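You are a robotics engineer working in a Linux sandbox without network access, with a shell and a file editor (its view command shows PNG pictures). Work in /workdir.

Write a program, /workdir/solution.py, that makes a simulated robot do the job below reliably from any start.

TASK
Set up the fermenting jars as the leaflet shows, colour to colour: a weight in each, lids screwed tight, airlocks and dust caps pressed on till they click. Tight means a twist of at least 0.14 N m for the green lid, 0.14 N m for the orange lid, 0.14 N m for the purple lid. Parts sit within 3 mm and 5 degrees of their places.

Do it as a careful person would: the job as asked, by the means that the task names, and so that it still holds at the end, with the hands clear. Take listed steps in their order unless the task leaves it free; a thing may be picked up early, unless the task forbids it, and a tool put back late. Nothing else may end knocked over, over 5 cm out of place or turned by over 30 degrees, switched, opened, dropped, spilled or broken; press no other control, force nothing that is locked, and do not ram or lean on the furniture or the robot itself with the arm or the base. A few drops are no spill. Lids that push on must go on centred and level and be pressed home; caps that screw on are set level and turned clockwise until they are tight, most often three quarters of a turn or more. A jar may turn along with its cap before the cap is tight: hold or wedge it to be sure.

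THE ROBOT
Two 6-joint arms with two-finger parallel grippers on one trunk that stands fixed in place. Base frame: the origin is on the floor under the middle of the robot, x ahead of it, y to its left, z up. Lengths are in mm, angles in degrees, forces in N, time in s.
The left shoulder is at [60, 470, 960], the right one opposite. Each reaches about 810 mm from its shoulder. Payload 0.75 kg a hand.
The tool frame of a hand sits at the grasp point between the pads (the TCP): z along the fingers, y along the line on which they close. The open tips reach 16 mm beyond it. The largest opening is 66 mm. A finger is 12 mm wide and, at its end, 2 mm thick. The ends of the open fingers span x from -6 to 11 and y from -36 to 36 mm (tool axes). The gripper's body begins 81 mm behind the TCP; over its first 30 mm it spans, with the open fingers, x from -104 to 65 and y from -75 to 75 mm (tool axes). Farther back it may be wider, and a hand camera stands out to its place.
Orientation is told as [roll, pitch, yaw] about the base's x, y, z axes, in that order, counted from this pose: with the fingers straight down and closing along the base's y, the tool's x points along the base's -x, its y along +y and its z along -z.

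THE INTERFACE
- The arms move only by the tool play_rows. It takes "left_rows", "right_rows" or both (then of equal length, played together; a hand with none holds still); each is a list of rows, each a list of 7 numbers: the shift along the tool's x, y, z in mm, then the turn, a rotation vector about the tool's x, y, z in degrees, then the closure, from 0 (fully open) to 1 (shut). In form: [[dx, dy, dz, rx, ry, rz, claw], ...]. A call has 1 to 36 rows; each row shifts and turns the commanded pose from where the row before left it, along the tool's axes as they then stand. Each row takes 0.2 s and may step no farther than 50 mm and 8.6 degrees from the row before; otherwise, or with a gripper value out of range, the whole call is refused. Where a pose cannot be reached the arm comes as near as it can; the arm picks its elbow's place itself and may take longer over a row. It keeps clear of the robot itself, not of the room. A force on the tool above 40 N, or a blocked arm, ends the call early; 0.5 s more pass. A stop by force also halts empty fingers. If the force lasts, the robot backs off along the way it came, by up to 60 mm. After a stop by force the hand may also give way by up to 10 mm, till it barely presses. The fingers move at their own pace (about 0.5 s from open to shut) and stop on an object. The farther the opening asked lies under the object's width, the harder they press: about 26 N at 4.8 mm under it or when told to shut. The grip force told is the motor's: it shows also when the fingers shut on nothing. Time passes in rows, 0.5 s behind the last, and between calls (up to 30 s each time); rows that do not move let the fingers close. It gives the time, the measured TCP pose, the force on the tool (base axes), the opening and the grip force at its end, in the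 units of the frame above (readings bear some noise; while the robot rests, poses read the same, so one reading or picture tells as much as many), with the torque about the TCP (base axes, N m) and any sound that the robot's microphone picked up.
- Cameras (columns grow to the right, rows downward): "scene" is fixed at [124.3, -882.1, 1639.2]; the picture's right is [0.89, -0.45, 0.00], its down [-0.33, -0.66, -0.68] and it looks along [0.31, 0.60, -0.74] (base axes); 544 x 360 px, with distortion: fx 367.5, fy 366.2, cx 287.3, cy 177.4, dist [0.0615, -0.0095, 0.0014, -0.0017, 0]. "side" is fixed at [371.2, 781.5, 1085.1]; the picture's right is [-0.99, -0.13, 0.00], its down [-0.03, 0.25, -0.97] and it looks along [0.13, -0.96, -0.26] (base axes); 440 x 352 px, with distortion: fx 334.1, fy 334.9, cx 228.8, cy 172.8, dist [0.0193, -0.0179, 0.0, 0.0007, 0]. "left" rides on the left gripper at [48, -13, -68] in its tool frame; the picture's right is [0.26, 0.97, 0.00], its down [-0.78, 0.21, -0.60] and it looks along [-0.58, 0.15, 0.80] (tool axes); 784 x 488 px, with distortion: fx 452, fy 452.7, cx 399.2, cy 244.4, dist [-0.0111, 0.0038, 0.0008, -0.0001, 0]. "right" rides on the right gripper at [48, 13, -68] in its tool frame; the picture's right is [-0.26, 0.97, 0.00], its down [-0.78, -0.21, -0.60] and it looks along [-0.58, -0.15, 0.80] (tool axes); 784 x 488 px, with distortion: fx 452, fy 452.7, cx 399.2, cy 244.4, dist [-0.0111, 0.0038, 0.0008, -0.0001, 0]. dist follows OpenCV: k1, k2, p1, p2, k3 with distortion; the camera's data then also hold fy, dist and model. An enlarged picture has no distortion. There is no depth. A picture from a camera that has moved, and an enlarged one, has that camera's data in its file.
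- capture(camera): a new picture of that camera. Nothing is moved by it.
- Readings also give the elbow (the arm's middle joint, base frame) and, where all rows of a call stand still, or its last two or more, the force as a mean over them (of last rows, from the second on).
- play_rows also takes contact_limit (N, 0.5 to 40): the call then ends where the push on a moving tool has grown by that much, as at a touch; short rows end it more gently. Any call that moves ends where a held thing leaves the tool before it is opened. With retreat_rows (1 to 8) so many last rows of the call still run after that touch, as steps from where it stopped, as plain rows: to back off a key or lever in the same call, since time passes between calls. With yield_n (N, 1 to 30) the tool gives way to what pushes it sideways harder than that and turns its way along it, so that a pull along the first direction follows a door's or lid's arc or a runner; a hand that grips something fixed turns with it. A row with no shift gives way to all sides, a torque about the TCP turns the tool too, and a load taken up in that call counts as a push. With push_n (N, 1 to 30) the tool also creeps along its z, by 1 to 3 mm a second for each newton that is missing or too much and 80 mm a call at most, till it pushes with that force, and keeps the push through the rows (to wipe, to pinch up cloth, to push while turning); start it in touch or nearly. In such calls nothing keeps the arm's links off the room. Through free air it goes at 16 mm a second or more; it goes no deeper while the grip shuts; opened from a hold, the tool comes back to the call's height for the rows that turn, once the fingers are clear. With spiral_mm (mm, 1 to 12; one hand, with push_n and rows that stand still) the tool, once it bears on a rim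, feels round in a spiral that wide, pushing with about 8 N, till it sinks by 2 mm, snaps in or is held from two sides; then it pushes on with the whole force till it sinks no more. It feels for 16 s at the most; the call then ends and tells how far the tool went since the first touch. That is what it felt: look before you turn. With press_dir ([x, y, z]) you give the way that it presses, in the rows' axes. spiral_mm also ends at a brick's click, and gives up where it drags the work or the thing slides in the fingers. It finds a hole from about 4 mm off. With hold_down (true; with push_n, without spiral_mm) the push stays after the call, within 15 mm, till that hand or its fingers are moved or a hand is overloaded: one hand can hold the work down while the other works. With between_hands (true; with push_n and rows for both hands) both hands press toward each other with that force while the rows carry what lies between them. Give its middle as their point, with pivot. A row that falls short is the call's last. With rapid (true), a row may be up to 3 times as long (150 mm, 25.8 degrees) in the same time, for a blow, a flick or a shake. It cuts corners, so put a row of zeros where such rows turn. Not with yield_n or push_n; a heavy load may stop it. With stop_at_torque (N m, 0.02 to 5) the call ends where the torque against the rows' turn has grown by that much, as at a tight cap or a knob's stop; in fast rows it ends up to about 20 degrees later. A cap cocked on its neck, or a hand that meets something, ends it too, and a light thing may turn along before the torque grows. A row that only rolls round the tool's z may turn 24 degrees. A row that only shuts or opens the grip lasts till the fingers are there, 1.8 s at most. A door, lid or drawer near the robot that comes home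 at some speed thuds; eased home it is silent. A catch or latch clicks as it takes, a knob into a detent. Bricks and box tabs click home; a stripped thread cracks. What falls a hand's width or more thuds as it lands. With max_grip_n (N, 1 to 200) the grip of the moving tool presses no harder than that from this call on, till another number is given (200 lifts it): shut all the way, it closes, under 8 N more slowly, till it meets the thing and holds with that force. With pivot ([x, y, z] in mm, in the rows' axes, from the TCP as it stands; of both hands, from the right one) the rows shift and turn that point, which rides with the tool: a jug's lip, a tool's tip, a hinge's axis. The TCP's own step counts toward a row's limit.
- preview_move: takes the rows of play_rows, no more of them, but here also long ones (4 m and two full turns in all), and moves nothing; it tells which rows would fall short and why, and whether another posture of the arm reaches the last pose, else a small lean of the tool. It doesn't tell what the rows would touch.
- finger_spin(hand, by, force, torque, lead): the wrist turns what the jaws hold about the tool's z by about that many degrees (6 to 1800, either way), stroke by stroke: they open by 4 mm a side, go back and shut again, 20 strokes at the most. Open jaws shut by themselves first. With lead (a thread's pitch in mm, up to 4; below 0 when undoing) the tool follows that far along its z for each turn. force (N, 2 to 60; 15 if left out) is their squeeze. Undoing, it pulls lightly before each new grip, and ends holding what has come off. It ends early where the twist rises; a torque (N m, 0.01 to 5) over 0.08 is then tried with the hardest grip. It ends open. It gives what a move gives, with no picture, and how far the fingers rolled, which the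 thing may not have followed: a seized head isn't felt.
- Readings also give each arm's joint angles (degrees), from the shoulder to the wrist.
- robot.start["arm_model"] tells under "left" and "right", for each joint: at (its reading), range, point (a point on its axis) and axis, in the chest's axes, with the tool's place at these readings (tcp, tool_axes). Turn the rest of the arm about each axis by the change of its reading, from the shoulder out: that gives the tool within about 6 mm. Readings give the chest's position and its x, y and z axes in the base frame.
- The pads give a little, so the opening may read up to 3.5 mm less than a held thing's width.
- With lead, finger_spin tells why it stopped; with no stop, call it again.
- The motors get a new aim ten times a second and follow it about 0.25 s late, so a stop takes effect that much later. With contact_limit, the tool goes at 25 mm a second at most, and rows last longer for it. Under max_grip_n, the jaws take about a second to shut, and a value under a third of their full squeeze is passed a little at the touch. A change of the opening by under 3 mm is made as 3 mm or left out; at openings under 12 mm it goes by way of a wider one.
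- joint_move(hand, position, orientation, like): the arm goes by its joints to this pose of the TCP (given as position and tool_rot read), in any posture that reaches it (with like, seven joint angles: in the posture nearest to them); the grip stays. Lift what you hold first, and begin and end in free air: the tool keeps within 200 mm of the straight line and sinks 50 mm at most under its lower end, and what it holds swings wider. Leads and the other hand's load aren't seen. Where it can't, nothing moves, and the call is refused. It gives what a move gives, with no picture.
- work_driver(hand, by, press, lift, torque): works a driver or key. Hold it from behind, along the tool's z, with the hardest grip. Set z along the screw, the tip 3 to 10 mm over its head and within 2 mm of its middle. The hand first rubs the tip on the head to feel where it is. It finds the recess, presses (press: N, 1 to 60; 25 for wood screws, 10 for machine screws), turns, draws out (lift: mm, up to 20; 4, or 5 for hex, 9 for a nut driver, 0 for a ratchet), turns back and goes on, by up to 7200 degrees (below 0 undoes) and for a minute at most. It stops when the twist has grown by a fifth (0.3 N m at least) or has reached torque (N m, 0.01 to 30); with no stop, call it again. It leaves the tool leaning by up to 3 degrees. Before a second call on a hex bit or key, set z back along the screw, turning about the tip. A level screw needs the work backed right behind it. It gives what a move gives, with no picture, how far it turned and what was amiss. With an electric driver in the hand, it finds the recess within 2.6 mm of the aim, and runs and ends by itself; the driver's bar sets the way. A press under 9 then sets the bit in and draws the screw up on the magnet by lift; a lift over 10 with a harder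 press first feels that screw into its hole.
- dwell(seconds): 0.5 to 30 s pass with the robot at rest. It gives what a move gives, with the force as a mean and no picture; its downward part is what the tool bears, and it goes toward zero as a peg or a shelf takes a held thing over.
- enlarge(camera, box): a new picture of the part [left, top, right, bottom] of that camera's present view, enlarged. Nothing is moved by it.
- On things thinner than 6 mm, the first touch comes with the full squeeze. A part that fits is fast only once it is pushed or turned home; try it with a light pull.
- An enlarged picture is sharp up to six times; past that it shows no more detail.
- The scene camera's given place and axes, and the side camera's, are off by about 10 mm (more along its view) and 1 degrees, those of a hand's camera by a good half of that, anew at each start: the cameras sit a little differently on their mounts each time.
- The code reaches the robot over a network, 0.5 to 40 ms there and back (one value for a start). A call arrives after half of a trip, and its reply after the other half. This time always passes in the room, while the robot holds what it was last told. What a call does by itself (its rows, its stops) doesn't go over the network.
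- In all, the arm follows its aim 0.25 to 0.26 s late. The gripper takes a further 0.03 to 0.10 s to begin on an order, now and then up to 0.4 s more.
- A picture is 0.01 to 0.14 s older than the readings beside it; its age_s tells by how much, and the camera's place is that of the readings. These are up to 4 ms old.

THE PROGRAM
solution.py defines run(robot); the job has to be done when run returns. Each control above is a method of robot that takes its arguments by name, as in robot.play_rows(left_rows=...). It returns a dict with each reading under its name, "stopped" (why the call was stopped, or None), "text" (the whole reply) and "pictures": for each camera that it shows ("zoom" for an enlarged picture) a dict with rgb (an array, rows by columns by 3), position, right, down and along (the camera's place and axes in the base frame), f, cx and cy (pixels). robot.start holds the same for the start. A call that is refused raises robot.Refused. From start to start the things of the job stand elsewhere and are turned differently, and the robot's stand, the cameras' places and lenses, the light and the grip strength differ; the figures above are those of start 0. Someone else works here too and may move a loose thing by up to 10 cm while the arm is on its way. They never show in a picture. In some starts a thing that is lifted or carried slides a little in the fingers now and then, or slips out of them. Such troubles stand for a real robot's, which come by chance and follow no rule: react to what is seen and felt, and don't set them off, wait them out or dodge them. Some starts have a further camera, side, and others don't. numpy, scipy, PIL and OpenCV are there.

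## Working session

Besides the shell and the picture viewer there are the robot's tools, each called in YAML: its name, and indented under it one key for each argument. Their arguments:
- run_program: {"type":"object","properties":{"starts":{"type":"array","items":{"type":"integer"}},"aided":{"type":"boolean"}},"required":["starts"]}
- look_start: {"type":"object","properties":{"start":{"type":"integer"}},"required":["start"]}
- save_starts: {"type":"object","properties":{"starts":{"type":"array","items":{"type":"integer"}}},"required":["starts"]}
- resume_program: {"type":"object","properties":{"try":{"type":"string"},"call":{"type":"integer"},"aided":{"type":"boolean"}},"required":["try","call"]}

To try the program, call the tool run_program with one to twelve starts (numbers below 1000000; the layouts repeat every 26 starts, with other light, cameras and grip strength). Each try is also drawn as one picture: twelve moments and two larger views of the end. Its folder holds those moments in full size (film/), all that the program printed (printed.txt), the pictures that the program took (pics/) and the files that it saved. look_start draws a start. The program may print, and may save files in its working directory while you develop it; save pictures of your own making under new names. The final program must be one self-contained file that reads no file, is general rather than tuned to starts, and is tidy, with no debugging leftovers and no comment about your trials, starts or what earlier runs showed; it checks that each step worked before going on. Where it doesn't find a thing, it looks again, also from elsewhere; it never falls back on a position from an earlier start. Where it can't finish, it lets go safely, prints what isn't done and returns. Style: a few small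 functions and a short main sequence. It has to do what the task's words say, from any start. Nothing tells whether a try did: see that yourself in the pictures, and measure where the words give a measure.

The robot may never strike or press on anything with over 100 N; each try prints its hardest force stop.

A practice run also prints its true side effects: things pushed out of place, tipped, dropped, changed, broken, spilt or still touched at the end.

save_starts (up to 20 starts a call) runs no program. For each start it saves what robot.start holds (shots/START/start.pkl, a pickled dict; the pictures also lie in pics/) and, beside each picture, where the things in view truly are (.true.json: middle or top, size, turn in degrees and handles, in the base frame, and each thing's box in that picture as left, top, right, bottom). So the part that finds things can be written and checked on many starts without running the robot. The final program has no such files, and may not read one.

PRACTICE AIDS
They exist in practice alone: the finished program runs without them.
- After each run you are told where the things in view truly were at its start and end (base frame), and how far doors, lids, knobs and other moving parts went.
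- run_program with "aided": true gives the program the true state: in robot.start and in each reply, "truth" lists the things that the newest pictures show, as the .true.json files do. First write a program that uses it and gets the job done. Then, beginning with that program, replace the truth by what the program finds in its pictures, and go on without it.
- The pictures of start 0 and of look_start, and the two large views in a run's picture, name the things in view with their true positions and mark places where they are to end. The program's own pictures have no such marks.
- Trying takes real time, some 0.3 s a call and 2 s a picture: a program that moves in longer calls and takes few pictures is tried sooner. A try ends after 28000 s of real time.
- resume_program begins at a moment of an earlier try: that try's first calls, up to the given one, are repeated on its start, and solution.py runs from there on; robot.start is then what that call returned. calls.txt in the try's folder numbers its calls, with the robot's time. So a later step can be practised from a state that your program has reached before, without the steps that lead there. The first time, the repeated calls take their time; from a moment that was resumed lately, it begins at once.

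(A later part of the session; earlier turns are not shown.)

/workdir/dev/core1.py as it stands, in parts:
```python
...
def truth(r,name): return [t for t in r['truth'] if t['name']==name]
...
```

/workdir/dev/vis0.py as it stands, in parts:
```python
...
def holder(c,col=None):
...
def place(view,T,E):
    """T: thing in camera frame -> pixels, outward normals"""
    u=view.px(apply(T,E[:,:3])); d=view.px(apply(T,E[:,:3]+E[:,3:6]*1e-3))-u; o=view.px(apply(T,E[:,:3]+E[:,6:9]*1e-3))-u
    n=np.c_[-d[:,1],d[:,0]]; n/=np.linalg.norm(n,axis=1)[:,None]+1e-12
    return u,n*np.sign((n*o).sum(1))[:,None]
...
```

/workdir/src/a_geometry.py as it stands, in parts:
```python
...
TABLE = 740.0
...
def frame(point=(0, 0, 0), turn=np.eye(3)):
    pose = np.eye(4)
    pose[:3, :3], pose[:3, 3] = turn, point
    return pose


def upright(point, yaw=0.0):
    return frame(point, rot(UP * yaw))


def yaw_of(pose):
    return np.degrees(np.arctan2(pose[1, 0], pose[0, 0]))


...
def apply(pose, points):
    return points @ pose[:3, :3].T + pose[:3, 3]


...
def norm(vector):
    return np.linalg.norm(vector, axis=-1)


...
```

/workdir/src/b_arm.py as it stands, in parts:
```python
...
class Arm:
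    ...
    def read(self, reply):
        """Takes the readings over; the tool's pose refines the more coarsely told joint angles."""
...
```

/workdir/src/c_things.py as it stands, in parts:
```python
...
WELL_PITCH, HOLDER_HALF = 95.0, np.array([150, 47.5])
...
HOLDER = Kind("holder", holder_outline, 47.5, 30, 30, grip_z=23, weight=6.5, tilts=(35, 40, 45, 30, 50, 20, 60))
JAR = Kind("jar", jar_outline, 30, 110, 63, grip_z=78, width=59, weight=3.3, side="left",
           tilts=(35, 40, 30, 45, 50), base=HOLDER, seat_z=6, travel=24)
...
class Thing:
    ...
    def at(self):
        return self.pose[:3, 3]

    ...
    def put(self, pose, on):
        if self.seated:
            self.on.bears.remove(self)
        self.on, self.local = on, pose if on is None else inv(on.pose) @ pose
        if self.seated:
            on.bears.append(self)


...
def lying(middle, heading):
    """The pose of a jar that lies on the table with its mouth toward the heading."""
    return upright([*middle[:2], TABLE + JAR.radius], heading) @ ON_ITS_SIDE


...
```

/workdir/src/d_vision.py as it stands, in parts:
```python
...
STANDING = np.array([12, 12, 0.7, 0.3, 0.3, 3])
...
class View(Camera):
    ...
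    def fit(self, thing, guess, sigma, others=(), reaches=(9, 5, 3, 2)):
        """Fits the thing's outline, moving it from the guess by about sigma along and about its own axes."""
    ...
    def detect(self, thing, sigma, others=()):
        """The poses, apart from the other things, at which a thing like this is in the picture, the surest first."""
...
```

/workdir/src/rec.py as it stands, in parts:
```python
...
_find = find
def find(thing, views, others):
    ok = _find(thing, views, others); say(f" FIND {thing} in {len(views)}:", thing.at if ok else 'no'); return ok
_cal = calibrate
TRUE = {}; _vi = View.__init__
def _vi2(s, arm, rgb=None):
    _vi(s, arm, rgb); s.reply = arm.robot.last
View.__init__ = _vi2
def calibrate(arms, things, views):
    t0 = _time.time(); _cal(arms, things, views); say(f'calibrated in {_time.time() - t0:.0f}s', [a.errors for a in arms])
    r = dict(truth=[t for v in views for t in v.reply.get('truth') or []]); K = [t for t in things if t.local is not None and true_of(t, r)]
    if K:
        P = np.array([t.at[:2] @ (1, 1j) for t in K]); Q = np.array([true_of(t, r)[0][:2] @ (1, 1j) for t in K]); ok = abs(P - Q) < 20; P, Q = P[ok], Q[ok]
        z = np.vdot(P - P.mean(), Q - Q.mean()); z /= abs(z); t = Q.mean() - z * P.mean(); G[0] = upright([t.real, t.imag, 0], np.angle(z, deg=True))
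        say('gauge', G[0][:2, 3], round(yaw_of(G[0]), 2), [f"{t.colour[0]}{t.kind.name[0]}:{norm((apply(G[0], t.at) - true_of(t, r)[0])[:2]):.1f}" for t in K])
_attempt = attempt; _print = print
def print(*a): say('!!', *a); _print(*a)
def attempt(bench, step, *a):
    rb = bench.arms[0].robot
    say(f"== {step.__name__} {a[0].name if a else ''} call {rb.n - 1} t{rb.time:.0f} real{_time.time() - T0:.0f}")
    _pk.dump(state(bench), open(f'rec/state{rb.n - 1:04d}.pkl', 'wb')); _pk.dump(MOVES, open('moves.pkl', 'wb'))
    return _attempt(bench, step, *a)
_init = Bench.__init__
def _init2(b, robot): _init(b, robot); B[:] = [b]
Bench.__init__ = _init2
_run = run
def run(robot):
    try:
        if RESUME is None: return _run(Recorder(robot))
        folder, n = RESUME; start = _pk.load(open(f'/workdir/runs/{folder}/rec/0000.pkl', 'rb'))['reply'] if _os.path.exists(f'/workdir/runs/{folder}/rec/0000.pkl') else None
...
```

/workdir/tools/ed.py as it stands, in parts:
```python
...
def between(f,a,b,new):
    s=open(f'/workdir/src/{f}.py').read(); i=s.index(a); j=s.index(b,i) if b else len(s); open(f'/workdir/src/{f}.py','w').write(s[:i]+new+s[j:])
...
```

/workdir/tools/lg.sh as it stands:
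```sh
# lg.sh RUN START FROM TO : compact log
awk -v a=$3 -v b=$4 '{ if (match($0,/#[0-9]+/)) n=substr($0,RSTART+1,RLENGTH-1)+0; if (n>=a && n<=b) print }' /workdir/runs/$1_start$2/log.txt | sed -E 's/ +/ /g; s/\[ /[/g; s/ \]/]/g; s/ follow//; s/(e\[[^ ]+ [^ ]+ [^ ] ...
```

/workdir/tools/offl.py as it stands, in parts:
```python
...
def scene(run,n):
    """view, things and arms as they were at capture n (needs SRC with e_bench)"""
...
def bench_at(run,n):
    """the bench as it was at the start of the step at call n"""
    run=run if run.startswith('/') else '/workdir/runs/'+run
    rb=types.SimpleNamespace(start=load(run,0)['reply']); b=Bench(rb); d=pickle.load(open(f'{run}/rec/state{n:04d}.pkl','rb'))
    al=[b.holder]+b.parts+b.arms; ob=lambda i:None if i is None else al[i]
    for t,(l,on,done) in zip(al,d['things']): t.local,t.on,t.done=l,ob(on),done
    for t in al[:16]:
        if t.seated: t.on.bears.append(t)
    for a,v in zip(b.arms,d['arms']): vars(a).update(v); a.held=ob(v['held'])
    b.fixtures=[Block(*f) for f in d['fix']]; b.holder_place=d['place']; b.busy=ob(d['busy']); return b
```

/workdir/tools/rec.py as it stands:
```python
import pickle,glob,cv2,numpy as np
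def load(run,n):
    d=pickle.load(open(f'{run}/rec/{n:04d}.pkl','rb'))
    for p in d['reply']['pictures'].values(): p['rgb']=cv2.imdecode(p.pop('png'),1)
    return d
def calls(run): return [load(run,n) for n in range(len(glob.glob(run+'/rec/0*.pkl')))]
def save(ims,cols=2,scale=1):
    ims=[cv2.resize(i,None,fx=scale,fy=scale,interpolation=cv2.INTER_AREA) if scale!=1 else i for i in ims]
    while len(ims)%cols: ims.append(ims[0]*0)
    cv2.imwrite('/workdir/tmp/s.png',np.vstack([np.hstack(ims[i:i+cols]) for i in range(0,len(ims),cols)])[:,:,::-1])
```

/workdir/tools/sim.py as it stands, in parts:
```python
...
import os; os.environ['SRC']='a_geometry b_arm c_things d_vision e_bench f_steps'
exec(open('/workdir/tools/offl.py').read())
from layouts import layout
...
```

View /workdir/tmp/s.png

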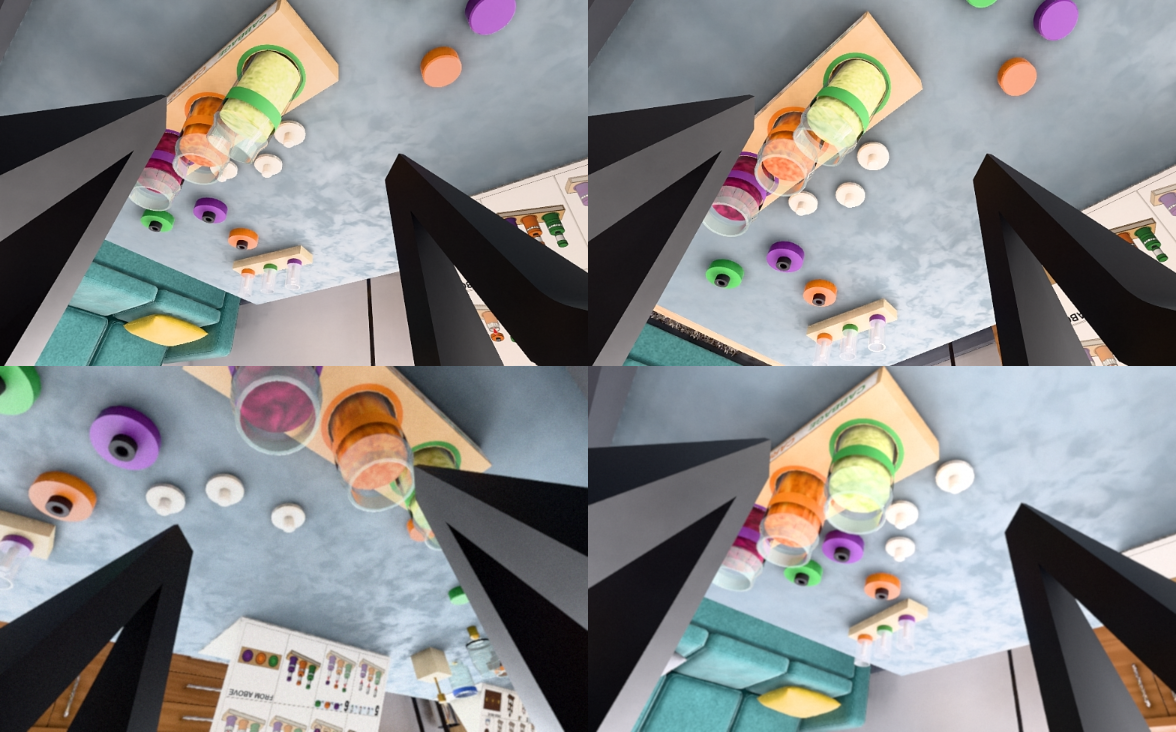

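```bash
cd /workdir && cat > tmp/e.py <<'E'
import sys; sys.path.insert(0,'tools'); from ed import *
between(D,'def find(thing','def calibrate','''def find(thing, views, others):
    """Puts the thing where the views agree best that it stands with all it bears; tells whether there is such a place."""
    best, tried, ways = 0.0, [], [thing]
    others = [other for other in others if other is not thing and not (thing.bears and other.seated)]
    if thing.kind is JAR and thing.local is not None:   # it may have fallen over
        ways = [replace(thing, local=pose) for pose in (upright(thing.at), lying(thing.at, 0))]
    elif thing.kind is HOLDER and thing.local is not None and not thing.bears:
        ways = [replace(thing, local=upright([*thing.at[:2], z], yaw_of(thing.pose))) for z in (TABLE, TABLE + 10)]
    for view in views:
        poses = [match.pose for way in ways for match in view.detect(way, STANDING, others)]
        if thing.bears:   # one well looks much like the next
            poses = [pose @ frame([n * WELL_PITCH, 0, 0]) for pose in poses for n in (0, -1, 1)]
        for pose in poses:
            trial = replace(thing, on=None, local=pose)
            if all(norm(trial.at - spot) > 10 for spot in tried):
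                tried.append(trial.at)
                group = [trial, *(replace(jar, on=trial) for jar in thing.bears)]
                good, count = sightings_of(group, views, others + group[1:])
                support = sum(fit[2].quality for fit in good) - 0.4 * count - 0.7 * bool(thing.bears)
                if support > best:
                    best = support
                    thing.put(pose, None)
        if best > 1:
            break
    return best > 0


''')
E
python3 tmp/e.py; cat > tmp/x.py <<'E'
exec(open('/workdir/tools/offl.py').read())
import re
_s=sightings_of
def sightings_of(g,v,o):
    r=_s(g,v,o); OUT.append(f"{g[0].at[:2].round()}:{[(f[1].kind.name[0]+f[1].colour[0],round(float(f[2].quality),2)) for f in r[0]]}/{r[1]}"); return r
for run in ['028_start144','028_start146','028_start148','027_start131','027_start133','027_start134']:
    L=open(f'/workdir/runs/{run}/log.txt').read().split('\n')
    for a,c in zip(L,L[1:]):
        m=re.match(r' #(\d+) SEE holder.*NOT SEEN',a)
        if m and 'FIND holder' in c:
            b,arm,v=scene('/workdir/runs/'+run,int(m[1]))
            if not b.holder.bears: continue
            OUT=[]; ok=find(b.holder,[v],b.known); t=[t for t in v.truth if 'holder' in t['name']][0]
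            print(run,m[1],sum(p.done for p in b.parts),ok,(apply(v.G,b.holder.at)-t['centre'])[:2].round() if ok else '',' '.join(OUT).replace("'",'').replace('. ',' ')[:230])
E
python3 tmp/x.py
```

```text
028_start144 231 3 True [-0. -1.] [319  13.]:[(ho, 1.0), (jp, 0.98)]/2 [324 108.]:[]/1 [314 -82.]:[(ho, 1.0), (jp, 0.96), (jo, 0.98)]/3 [ 312 -177.]:[(jo, 0.96), (jg, 0.98)]/3
028_start144 289 3 True [-1.  1.] [ 352 -179.]:[(ho, 1.0), (jo, 0.78), (jg, 0.91)]/3 [368 -85.]:[(jo, 0.91)]/4 [ 337 -272.]:[]/1 [ 328 -171.]:[(ho, 0.85), (jg, 0.91)]/3 [ 287 -257.]:[]/2
028_start146 461 8 False  [306  35.]:[(ho, 0.94)]/1 [305 130.]:[]/1 [307 -60.]:[(jp, 1.0)]/2
028_start146 502 8 False  
028_start146 505 8 False  
028_start146 508 8 True [-0. -2.] [308 -62.]:[(ho, 1.0), (jg, 0.72)]/2 [306  33.]:[]/3 [ 309 -157.]:[]/2
028_start148 656 13 False  
028_start148 659 13 False  
028_start148 662 13 False  [ 303 -103.]:[(ho, 1.0)]/3 [304  -8.]:[]/2 [ 303 -198.]:[]/2
027_start131 203 1 True [0. 0.] [ 320 -117.]:[(ho, 1.0), (jp, 0.94)]/2 [318 -22.]:[]/0 [ 322 -212.]:[]/1
027_start133 254 3 True [0. 0.] [333 -19.]:[(ho, 0.87), (jp, 0.95)]/2 [336  76.]:[]/1 [ 329 -114.]:[(ho, 1.0), (jp, 0.95), (jo, 0.96)]/3 [ 326 -209.]:[(jo, 1.0), (jg, 0.96)]/3
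027_start134 344 4 True [-0.  1.] [321 -74.]:[(ho, 0.92), (jp, 0.98)]/3 [324  21.]:[(ho, 0.86)]/2 [ 319 -168.]:[(jo, 1.0)]/3 [338 116.]:[]/0 [312  21.]:[(ho, 0.9)]/2 [303 116.]:[]/0
027_start134 400 4 True [-0.  1.] [350 -77.]:[(ho, 1.0), (jo, 0.98), (jg, 0.95)]/3 [351  18.]:[(ho, 0.85), (jp, 0.98), (jo, 0.95)]/3 [ 349 -172.]:[(jg, 0.98)]/2
```

```bash
cd /workdir && cat > tmp/e.py <<'E'
import sys; sys.path.insert(0,'tools'); from ed import *
between(D,'''            trial = replace(thing, on=None, local=pose)''','''                support = sum(''','''            if all(norm(pose[:3, 3] - spot) > 10 for spot in tried):
                tried.append(pose[:3, 3])
                group = stack(thing, on=None, local=pose)
                good, count = sightings_of(group, views, others + group[1:])
''')
sub(D,'def find(thing','''def stack(thing, **changes):
    """Copies of the thing, so changed, and of all that rests on it."""
    copy = replace(thing, **changes)
    return [copy] + [above for part in thing.bears for above in stack(part, on=copy)]


def find(thing''')
E
python3 tmp/e.py; python3 tmp/x.py; bash tools/lg.sh 028 148 656 680 110 | grep -v ' p\[' | head
```

```text
028_start144 231 3 True [-0. -1.] [319  13.]:[(ho, 1.0), (jp, 0.98)]/2 [324 108.]:[]/1 [314 -82.]:[(ho, 1.0), (jp, 0.96), (jo, 0.98)]/3 [ 312 -177.]:[(jo, 0.96), (jg, 0.98)]/3
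028_start144 289 3 True [-1.  1.] [ 352 -179.]:[(ho, 1.0), (jo, 0.78), (jg, 0.91)]/3 [368 -85.]:[(jo, 0.91)]/4 [ 337 -272.]:[]/1 [ 328 -171.]:[(ho, 0.85), (jg, 0.91)]/3 [ 287 -257.]:[]/2
028_start146 461 8 True [-1. -0.] [306  35.]:[(ho, 0.94)]/2 [305 130.]:[]/1 [307 -60.]:[(ww, 1.0), (lo, 1.0)]/2
028_start146 502 8 False  
028_start146 505 8 False  
028_start146 508 8 True [-0. -2.] [308 -62.]:[(ho, 1.0), (lo, 0.93), (jg, 0.91), (lg, 1.0)]/4 [306  33.]:[]/4 [ 309 -157.]:[]/4
028_start148 656 13 False  
028_start148 659 13 False  
028_start148 662 13 True [1. 1.] [ 303 -103.]:[(ho, 1.0), (dp, 1.0), (ao, 0.89)]/3 [304  -8.]:[]/2 [ 303 -198.]:[]/4
027_start131 203 1 True [0. 0.] [ 320 -117.]:[(ho, 1.0), (jp, 0.94)]/2 [318 -22.]:[]/0 [ 322 -212.]:[]/1
027_start133 254 3 True [0. 0.] [333 -19.]:[(ho, 0.87), (jp, 0.95)]/2 [336  76.]:[]/1 [ 329 -114.]:[(ho, 1.0), (jp, 0.95), (jo, 0.96)]/3 [ 326 -209.]:[(jo, 1.0), (jg, 0.96)]/3
027_start134 344 4 True [-0.  1.] [321 -74.]:[(ho, 0.92), (jp, 0.98)]/3 [324  21.]:[(ho, 0.86)]/2 [ 319 -168.]:[(jo, 1.0)]/4 [338 116.]:[]/0 [312  21.]:[(ho, 0.9)]/2 [303 116.]:[]/0
027_start134 400 4 True [-0.  1.] [350 -77.]:[(ho, 1.0), (jo, 0.98), (jg, 0.95), (ww, 0.93)]/4 [351  18.]:[(ho, 0.85), (jp, 0.98), (jo, 0.95)]/3 [ 349 -172.]:[(jg, 0.98)]/3
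 #656 SEE holder q0.20 at[368 -80 740.] d[0 0 0.] ERR[65.2 23.9 0.] yaw0.0 NOT SEEN
 FIND holder in 1: no
 #659 SEE holder q0.21 at[368 -80 740.] d[0 0 0.] ERR[65.2 23.9 0.] yaw0.0 NOT SEEN
 FIND holder in 1: no
 #662 SEE holder q0.10 at[368 -80 740.] d[0 0 0.] ERR[65.2 23.9 0.] yaw0.0 NOT SEEN
 FIND holder in 1: [303.5 -102.7 739.9]
!! fit_one: the holder has been moved
 #667 SEE orange dust cap q1.00 at[460.6 123.5 740.3] d[-0.2 1.2 0.] ERR[-0.3 0.4 0.3] 
 #670 SEE green dust cap q1.00 at[348.2 193.1 739.4] d[0.4 -0.3 -0.2] ERR[0.3 0 -0.6] 
 #673 SEE orange dust cap q1.00 at[460.6 123.6 740.6] d[0 0.1 0.3] ERR[-0.3 0.5 0.6] 
```

```bash
cd /workdir && cat > tools/tw.py <<'E'
# last twist readings of every lid, and end offsets of all parts
import sys,re,glob,numpy as np,pickle
R=[];Run=[];W=[]
for f in sorted(glob.glob(f'runs/{sys.argv[1]}_*/log.txt')):
    for part in open(f).read().split('== ')[1:]:
        if part.startswith('fit_one lid'):
            m=[(float(a),float(b)) for a,b in re.findall(r'f\[ *0\. +0\. +(-\d+)\.\] F-?\d+ Mz(-?[\d.]+)',part.replace('-0.  ','0.  ').replace('[ -0.','[ 0.').replace('[-0.','[0.')) if float(a)<-10]
            if len(m)>4: R.append([x[1] for x in m[-3:]]+[len(m)]); Run+= [x[1] for x in m[:8]]
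R=np.array(R); print(len(R),'lids; last three readings pct 0/5/50/95/100:'); print(np.percentile(R,[0,5,50,95,100],axis=0).round(2)); print('running',np.percentile(Run,[0,1,50,99,100]).round(2))
print('max of the last two',np.percentile(R[:,1:3].max(1),[0,1,5,50]).round(2))
E
python3 tools/tw.py '02[4-8]'; cat tools/wts.py | head -20; timeout 400 python3 tools/wts.py '02[78]' | tail -30 | cut -c1-150
```

```text
0 lids; last three readings pct 0/5/50/95/100:
import sys,glob,pickle,numpy as np,re
np.set_printoptions(precision=1,suppress=True,linewidth=200)
A=[]
for run in sorted(glob.glob(f'/workdir/runs/{sys.argv[1]}*')):
    seq={}
    for f in sorted(glob.glob(run+'/rec/0*.pkl')):
        r=pickle.load(open(f,'rb'))['reply']; T=r.get('truth') or []
        for j in T:
            if j['name'].endswith(' jar'):
                for w in T:
                    d=np.array(w['centre'])-j['centre']
                    if w['name']=='pickle weight' and np.linalg.norm(d[:2])<10 and d[2]<42: seq.setdefault(j['name'],[]).append((int(f[-8:-4]),d[:2]))
    print(run.split('/')[-1],' | '.join(f"{k[:4]} #{v[0][0]} first{v[0][1]} early{np.mean([x[1] for x in v[3:60]],0)} late{np.mean([x[1] for x in v[-100:]],0)}" for k,v in seq.items()))
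    A+=[np.mean([x[1] for x in v[3:60]],0) for v in seq.values()]
A=np.array(A); print(A.mean(0),A.std(0),np.sort(np.linalg.norm(A,axis=1))[-10:])
027_start130 cabb #242 first[-2. -1.] early[-2. -1.] late[-2. -1.] | carr #261 first[-2. -1.] early[-0.2 -1. ] late[-3. -1.] | beet #280 first[-1. -2.
027_start131 cabb #322 first[-1.  0.] early[-0.9  0.9] late[0.4 0.8] | carr #341 first[ 0. -1.] early[ 0.  -0.2] late[-0.8 -0.8] | beet #360 first[ 0.
027_start132 cabb #315 first[ 0. -1.] early[-0.1 -1. ] late[-1.8  0.6] | carr #334 first[-1. -1.] early[-1. -1.] late[-1.6 -0.1] | beet #353 first[0. 
027_start133 cabb #320 first[-1. -1.] early[-1.  -0.8] late[-0.1  0.2] | carr #346 first[-2. -1.] early[-0.2  0. ] late[-1.8 -0.3] | beet #366 first[ 
027_start134 cabb #300 first[-2. -1.] early[0.6 0.2] late[0.6 0. ] | carr #469 first[-1. -1.] early[-1. -1.] late[-1.  -0.6] | beet #488 first[-1.  0.
027_start135 cabb #268 first[-1. -1.] early[-1. -1.] late[-1.  0.] | carr #287 first[-1. -2.] early[-1. -1.] late[-1.  -0.2] | beet #306 first[ 0. -1.
027_start137 cabb #334 first[-1. -2.] early[ 0.8 -0.2] late[ 1. -1.] | carr #362 first[-1. -1.] early[-1.  -1.8] late[-1.  0.] | beet #383 first[-1. -
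027_start139 cabb #237 first[-2. -2.] early[-0.1 -1.1] late[-0.1  0.1] | carr #266 first[-1.  1.] early[-2.  0.] late[-1.4  0.4] | beet #285 first[-1.
027_start141 carr #176 first[4. 1.] early[-1. -1.] late[-1.5 -0.9] | cabb #292 first[ 0. -1.] early[ 0. -1.] late[-0.8 -0. ] | beet #328 first[0. 0.] 
027_start142 
027_start143 cabb #315 first[-1. -2.] early[-1. -1.] late[-1.3  0.5] | carr #335 first[-2. -1.] early[-1.  0.] late[-0.6  0. ] | beet #356 first[-2. -
027_start149 cabb #300 first[0. 0.] early[-0.1 -0.9] late[-0.3  0.5] | carr #319 first[-1.  0.] early[-2.  0.] late[-1.9  0.9] | beet #338 first[0. 1.
028_start138 cabb #231 first[-1. -2.] early[ 0. -2.] late[0.  1.2] | carr #250 first[0. 0.] early[-0.5 -1. ] late[-1.1  0.4] | beet #270 first[ 0. -1.
028_start144 cabb #386 first[-1. -2.] early[-1. -2.] late[-1. -2.] | carr #408 first[-1.  0.] early[0. 0.] late[-0.  0.] | beet #430 first[0. 0.] earl
028_start145 cabb #239 first[-1. -1.] early[0.8 1.8] late[ 1.2 -0.5] | carr #265 first[-2. -2.] early[-0.1 -1. ] late[ 0.9 -0.6] | beet #359 first[0. 
028_start146 cabb #247 first[ 0. -1.] early[ 1.1 -1.1] late[-0.2 -1. ] | carr #284 first[-1. -1.] early[-1. -1.] late[-1.3 -1.6] | beet #304 first[ 1.
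028_start147 cabb #231 first[-1.  0.] early[-1. -1.] late[-2.   0.8] | carr #250 first[-1.  0.] early[0. 1.] late[-0.2  1.3] | beet #270 first[-2.  0.
028_start148 cabb #293 first[-2. -1.] early[-0.1  0.8] late[1.7 0.6] | carr #329 first[-1.  0.] early[-1.  0.] late[-2.   0.7] | beet #349 first[2. 1.
028_start150 cabb #216 first[-2. -2.] early[-0.1  0.8] late[0.  0.5] | carr #242 first[0. 1.] early[0. 0.] late[0.2 0.2] | beet #261 first[0. 0.] earl
028_start151 cabb #278 first[-1.  0.] early[-0.2 -0.9] late[-0.2  0.1] | carr #308 first[-3. -1.] early[-1.2 -0.6] late[-0.7  0.9] | beet #336 first[0
028_start152 cabb #202 first[-1.  0.] early[-1.  1.] late[-0.1  1.3] | carr #222 first[ 1. -1.] early[ 1. -1.] late[ 0.7 -0.1] | beet #241 first[0. 1.
028_start153 cabb #194 first[-1. -2.] early[-0.1  0.8] late[ 0.8 -1. ] | carr #221 first[0. 0.] early[0. 0.] late[-1.   1.2] | beet #240 first[-1.  0.
028_start154 cabb #316 first[-1. -1.] early[-1. -1.] late[-1.  1.] | carr #335 first[0. 0.] early[ 0. -1.] late[-1.  -0.4] | beet #354 first[-1. -1.] 
028_start155 cabb #254 first[0. 0.] early[0. 0.] late[0.1 0. ] | carr #273 first[-1. -1.] early[ 0.7 -0.2] late[ 1.  -0.4] | beet #301 first[-1. -1.] 
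[-0.2 -0.3] [0.8 0.8] [1.5 1.9 2.  2.  2.  2.  2.1 2.2 2.2 2.2]Traceback (most recent call last):
  File "/workdir/tools/tw.py", line 9, in <module>
    R=np.array(R); print(len(R),'lids; last three readings pct 0/5/50/95/100:'); print(np.percentile(R,[0,5,50,95,100],axis=0).round(2)); print('running',np.percentile(Run,[0,1,50,99,100]).round(2))
                                                                                       ~~~~~~~~~~~~~^^^^^^^^^^^^^^^^^^^^^^^^^^
    return _quantile_unchecked(
        a, q, axis, out, overwrite_input, method, keepdims, weights)
    return _ureduce(a,
                    func=_quantile_ureduce_func,
    ...<5 lines>...
                    overwrite_input=overwrite_input,
                    method=method)
    r = func(a, **kwargs)
    result = _quantile(arr,
                       quantiles=q,
    ...<2 lines>...
                       out=out,
                       weights=wgt)
    slices_having_nans = np.isnan(arr[-1, ...])
                                  ~~~^^^^^^^^^
IndexError: index -1 is out of bounds for axis 0 with size 0
```

```bash
cd /workdir && cat > tools/wts2.py <<'E'
# cache of true centres over time, per run
import sys,glob,pickle,numpy as np,os
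def load(run):
    f=run+'/truth.pkl'
    if not os.path.exists(f):
        out=[]
        for g in sorted(glob.glob(run+'/rec/0*.pkl')):
            c=pickle.load(open(g,'rb')); r=c['reply']
            out.append((int(g[-8:-4]),c['name'],[(t['name'],np.array(t['centre'],float),t['yaw'],t['tilt']) for t in r.get('truth') or []]))
        pickle.dump(out,open(f,'wb'))
    return pickle.load(open(f,'rb'))
def seqs(run):
    seq={}
    for n,name,T in load(run):
        for j in T:
            if j[0].endswith(' jar'):
                for w in T:
                    d=w[1]-j[1]
                    if w[0]=='pickle weight' and np.linalg.norm(d[:2])<10 and 35<d[2]<42 and j[1][2]>798: seq.setdefault(j[0],[]).append((n,d[:2],j[1],w[1],j[2],w[2]))
    return seq
if __name__=='__main__':
    A=[]
    for run in sorted(glob.glob(f'/workdir/runs/{sys.argv[1]}_*')):
        for k,v in seqs(run).items():
            if len(v)>150: A.append((np.linalg.norm(np.mean([x[1] for x in v[-60:]],0)),np.linalg.norm(np.mean([x[1] for x in v[12:60]],0)),run.split('/')[-1],k[:4]))
    A.sort(reverse=True); print(len(A),np.percentile([a[0] for a in A],[50,75,90,95,99]).round(2),np.percentile([a[1] for a in A],[50,75,90,95,99]).round(2))
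    for a in A[:14]: print(f'{a[0]:.1f} (early {a[1]:.1f})',*a[2:])
E
timeout 580 python3 tools/wts2.py '02[4-8]'; grep -m3 -A3 'f\[.*-12' runs/028_start150/log.txt | head -4
```

```text
164 [1.07 1.51 2.12 2.24 3.08] [1.14 1.41 2.06 2.23 3.  ]
3.2 (early 3.0) 024_start55 cabb
3.1 (early 1.0) 027_start130 carr
3.1 (early 2.2) 024_start67 cabb
3.0 (early 3.2) 024_start76 cabb
2.5 (early 1.3) 025_start101 beet
2.4 (early 2.0) 024_start67 carr
2.4 (early 2.0) 024_start76 carr
2.3 (early 2.2) 024_start61 cabb
2.2 (early 2.2) 027_start130 cabb
2.2 (early 2.1) 026_start119 carr
2.2 (early 1.4) 028_start147 cabb
2.2 (early 3.0) 024_start65 cabb
2.2 (early 3.0) 024_start71 cabb
2.2 (early 2.2) 025_start78 beet
  #291 529s r follow p[366.3  17.  869.4] e[-0.4  0.3 -0.1  0.1 -0.1  0.2] n1 f[ -0.  -0. -12.] F8 Mz0.1 g57.7  
  #292 530s r follow p[366.5  17.4 868.9] e[-0.2  0.7 -0.2  0.1 -0.1  0.2] n1 f[ -0.  -0. -12.] F13 Mz0.13 g57.7  
  #293 532s r follow p[366.3  17.  868.7] e[-0.4  0.3  0.1  0.3 -0.3  0.3] n1 f[ -0.  -0. -12.] F11 Mz0.09 g57.7  
  #294 534s r follow p[367.4  17.3 868.4] e[ 0.7  0.6 -0.  -0.  -0.1 -0.2] n1 f[ -0.  -0. -12.] F14 Mz0.16 g57.7  
```

```bash
cd /workdir && cat > tmp/x.py <<'E'
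import sys,re; sys.path.insert(0,'/workdir/tools')
from wts2 import *
for run,k in [('027_start130','carrot jar'),('028_start147','cabbage jar'),('025_start101','beetroot jar'),('028_start148','cabbage jar')]:
    run='/workdir/runs/'+run; steps=[(int(m[2]),m[1]) for m in re.finditer(r'== (?:fit_one )?(\S+).*? call (\d+)',open(run+'/log.txt').read())]
    print(run[-12:],k); last=None; out=[]
    for n,d,j,w,jy,wy in seqs(run)[k]:
        key=(tuple(j[:2]),tuple(w[:2]),round(jy/15))
        if key!=last and n<steps[-2][0]: out.append(f"#{n}{[s for c,s in steps if c<n][-1][0]} j{j[0]:.0f},{j[1]:.0f}/{jy:.0f} d{d[0]:.0f},{d[1]:.0f}/{wy:.0f}")
        last=key
    print('  '+' | '.join(out[:22]))
E
python3 tmp/x.py; grep -n 'weight for the orange' runs/027_start130/log.txt | grep 'SEE\|HELD' | tail -4 | sed -E 's/ +/ /g' | cut -c1-150; sed -i 's/r.f\\\[ \*0\\. +0\\. +(-\\d+)\\.\\\] F-?\\d+ Mz(-?\[\\d.\]+).,part.*) if/r"f\\[ *-?0\\. +-?0\\. +(-\\d+)\\.\\] F-?\\d+ Mz(-?[\\d.]+)",part) if/' tools/tw.py; python3 tools/tw.py '02[4-8]'
```

```text
027_start130 carrot jar
  #261w j356,-76/-170 d-2,-1/-93 | #262w j356,-76/-170 d-2,-2/-93 | #263w j355,-76/-170 d0,-2/-93 | #264w j355,-76/-170 d0,-1/-93 | #308l j356,-76/-170 d-1,-1/-93 | #317l j355,-76/-170 d0,-1/-93 | #319l j356,-76/-170 d-1,-1/-93 | #343l j355,-76/-170 d0,-1/-93 | #366l j355,-77/-170 d-1,-2/-93 | #368l j355,-77/-170 d-1,-3/-93 | #378l j355,-77/-170 d-2,-2/-93 | #379l j355,-77/-171 d-1,-2/-93 | #380l j355,-76/-171 d-1,-3/-93 | #381l j355,-76/-171 d-1,-2/-93 | #384l j355,-76/-171 d-1,-3/-94 | #388l j355,-77/-172 d-2,-2/-94 | #396l j355,-77/-172 d-1,-2/-94 | #397l j355,-76/-172 d-2,-3/-94 | #399l j355,-76/-172 d-1,-3/-95 | #400l j355,-76/-172 d-1,-2/-95 | #402l j355,-76/-173 d-1,-2/-95 | #403l j357,-77/174 d-2,-1/-108
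028_start147 cabbage jar
  #231w j370,19/-99 d-1,0/-71 | #232w j370,19/-99 d-1,-1/-71 | #297l j371,19/-99 d-2,0/-71 | #299l j370,19/-99 d-2,0/-71 | #309l j370,19/-100 d-2,-1/-72 | #310l j370,19/-100 d-2,0/-72 | #312l j370,19/-100 d-2,-1/-72 | #315l j370,19/-100 d-2,0/-72 | #316l j370,19/-101 d-2,-1/-73 | #317l j370,19/-101 d-2,0/-73 | #329l j370,19/-101 d-2,-1/-73 | #332l j370,18/-103 d-2,0/-75 | #333l j370,18/-126 d-2,1/-98 | #440l j370,19/-126 d-2,0/-98 | #464a j371,19/-126 d-3,0/-98 | #567d j363,20/-125 d-2,1/-97 | #568d j362,20/-125 d-2,1/-97 | #570d j361,20/-125 d-2,1/-97
025_start101 beetroot jar
  #250w j368,-168/-160 d-1,-1/155 | #305l j368,-168/-161 d-1,0/155 | #339l j368,-167/-161 d-1,-1/155 | #379l j368,-168/-161 d-1,-1/155 | #380l j368,-167/-160 d0,-1/155 | #381l j369,-167/-160 d-1,-1/155 | #382l j368,-168/-160 d-2,-1/155 | #394l j368,-168/-161 d-2,0/155 | #396l j368,-167/-161 d-1,-1/154 | #398l j368,-168/-161 d-2,0/154 | #401l j368,-168/-162 d-1,0/154 | #408l j368,-167/-162 d-2,-1/154 | #409l j368,-168/-162 d-2,0/154 | #410l j368,-167/-162 d-1,-1/154 | #411l j368,-168/-162 d-1,0/154 | #412l j368,-168/-162 d-2,0/154 | #414l j368,-168/-162 d-2,-1/154 | #415l j368,-168/-164 d-2,0/152 | #416l j368,-168/168 d-2,0/124 | #507d j368,-168/167 d-2,1/123 | #508d j367,-168/167 d-2,1/123 | #509d j368,-168/167 d-2,0/123
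028_start148 cabbage jar
  #293w j369,18/-164 d-2,-1/154 | #295w j369,17/-165 d-3,-1/153 | #296w j370,18/-165 d-2,-2/153 | #302w j370,18/-165 d1,2/153 | #309w j370,18/-165 d0,0/152 | #310w j370,18/-165 d0,1/152 | #367l j369,18/-165 d1,1/153 | #369l j370,18/-165 d0,1/152 | #370l j369,18/-165 d1,1/152 | #376l j370,17/-165 d0,1/153 | #380l j370,17/-166 d1,1/152 | #381l j370,17/-166 d1,2/152 | #382l j370,17/-167 d0,2/151 | #387l j370,17/-167 d1,2/151 | #389l j370,17/-167 d0,2/151 | #397l j369,17/-167 d1,1/151 | #399l j369,17/-167 d1,2/151 | #401l j370,18/-168 d0,2/150 | #402l j370,18/-168 d1,1/149 | #403l j370,18/-169 d1,2/149 | #404l j369,18/-169 d1,1/149 | #405l j371,16/-176 d1,2/142
119: #153 SEE weight for the orange jar q1.00 at[ 470. -158. 740.] d[-0.5 0.2 -0. ] ERR[ 0.4 0.7 -0. ] tilt0 
204: #252 SEE weight for the orange jar q0.94 at[ 469.9 -157.9 740.3] d[-0.1 0.1 0.3] ERR[0.4 0.8 0.3] tilt0 
209: #258 HELD weight for the orange jar q1.00 d[ 0.3 0.4 -1.4 0.4 -0.4 -0. ] ERR[ 1. 0.7 -0.4] tilt0 | target ERR[-0.2 0.3 0.2] tilt0
216: #265 SEE weight for the orange jar q1.00 at[357.9 -77.5 828.8] d[0.3 0.3 0.8] ERR[0.2 0.1 0.8] tilt0 
162 lids; last three readings pct 0/5/50/95/100:
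[[ 0.07  0.19  0.28 19.  ]
 [ 0.1   0.21  0.28 19.  ]
 [ 0.19  0.31  0.34 20.  ]
 [ 0.32  0.38  0.43 24.  ]
 [ 0.39  0.43  0.48 33.  ]]
running [-0.01  0.05  0.12  0.2   0.22]
max of the last two [0.28 0.28 0.29 0.35]
```

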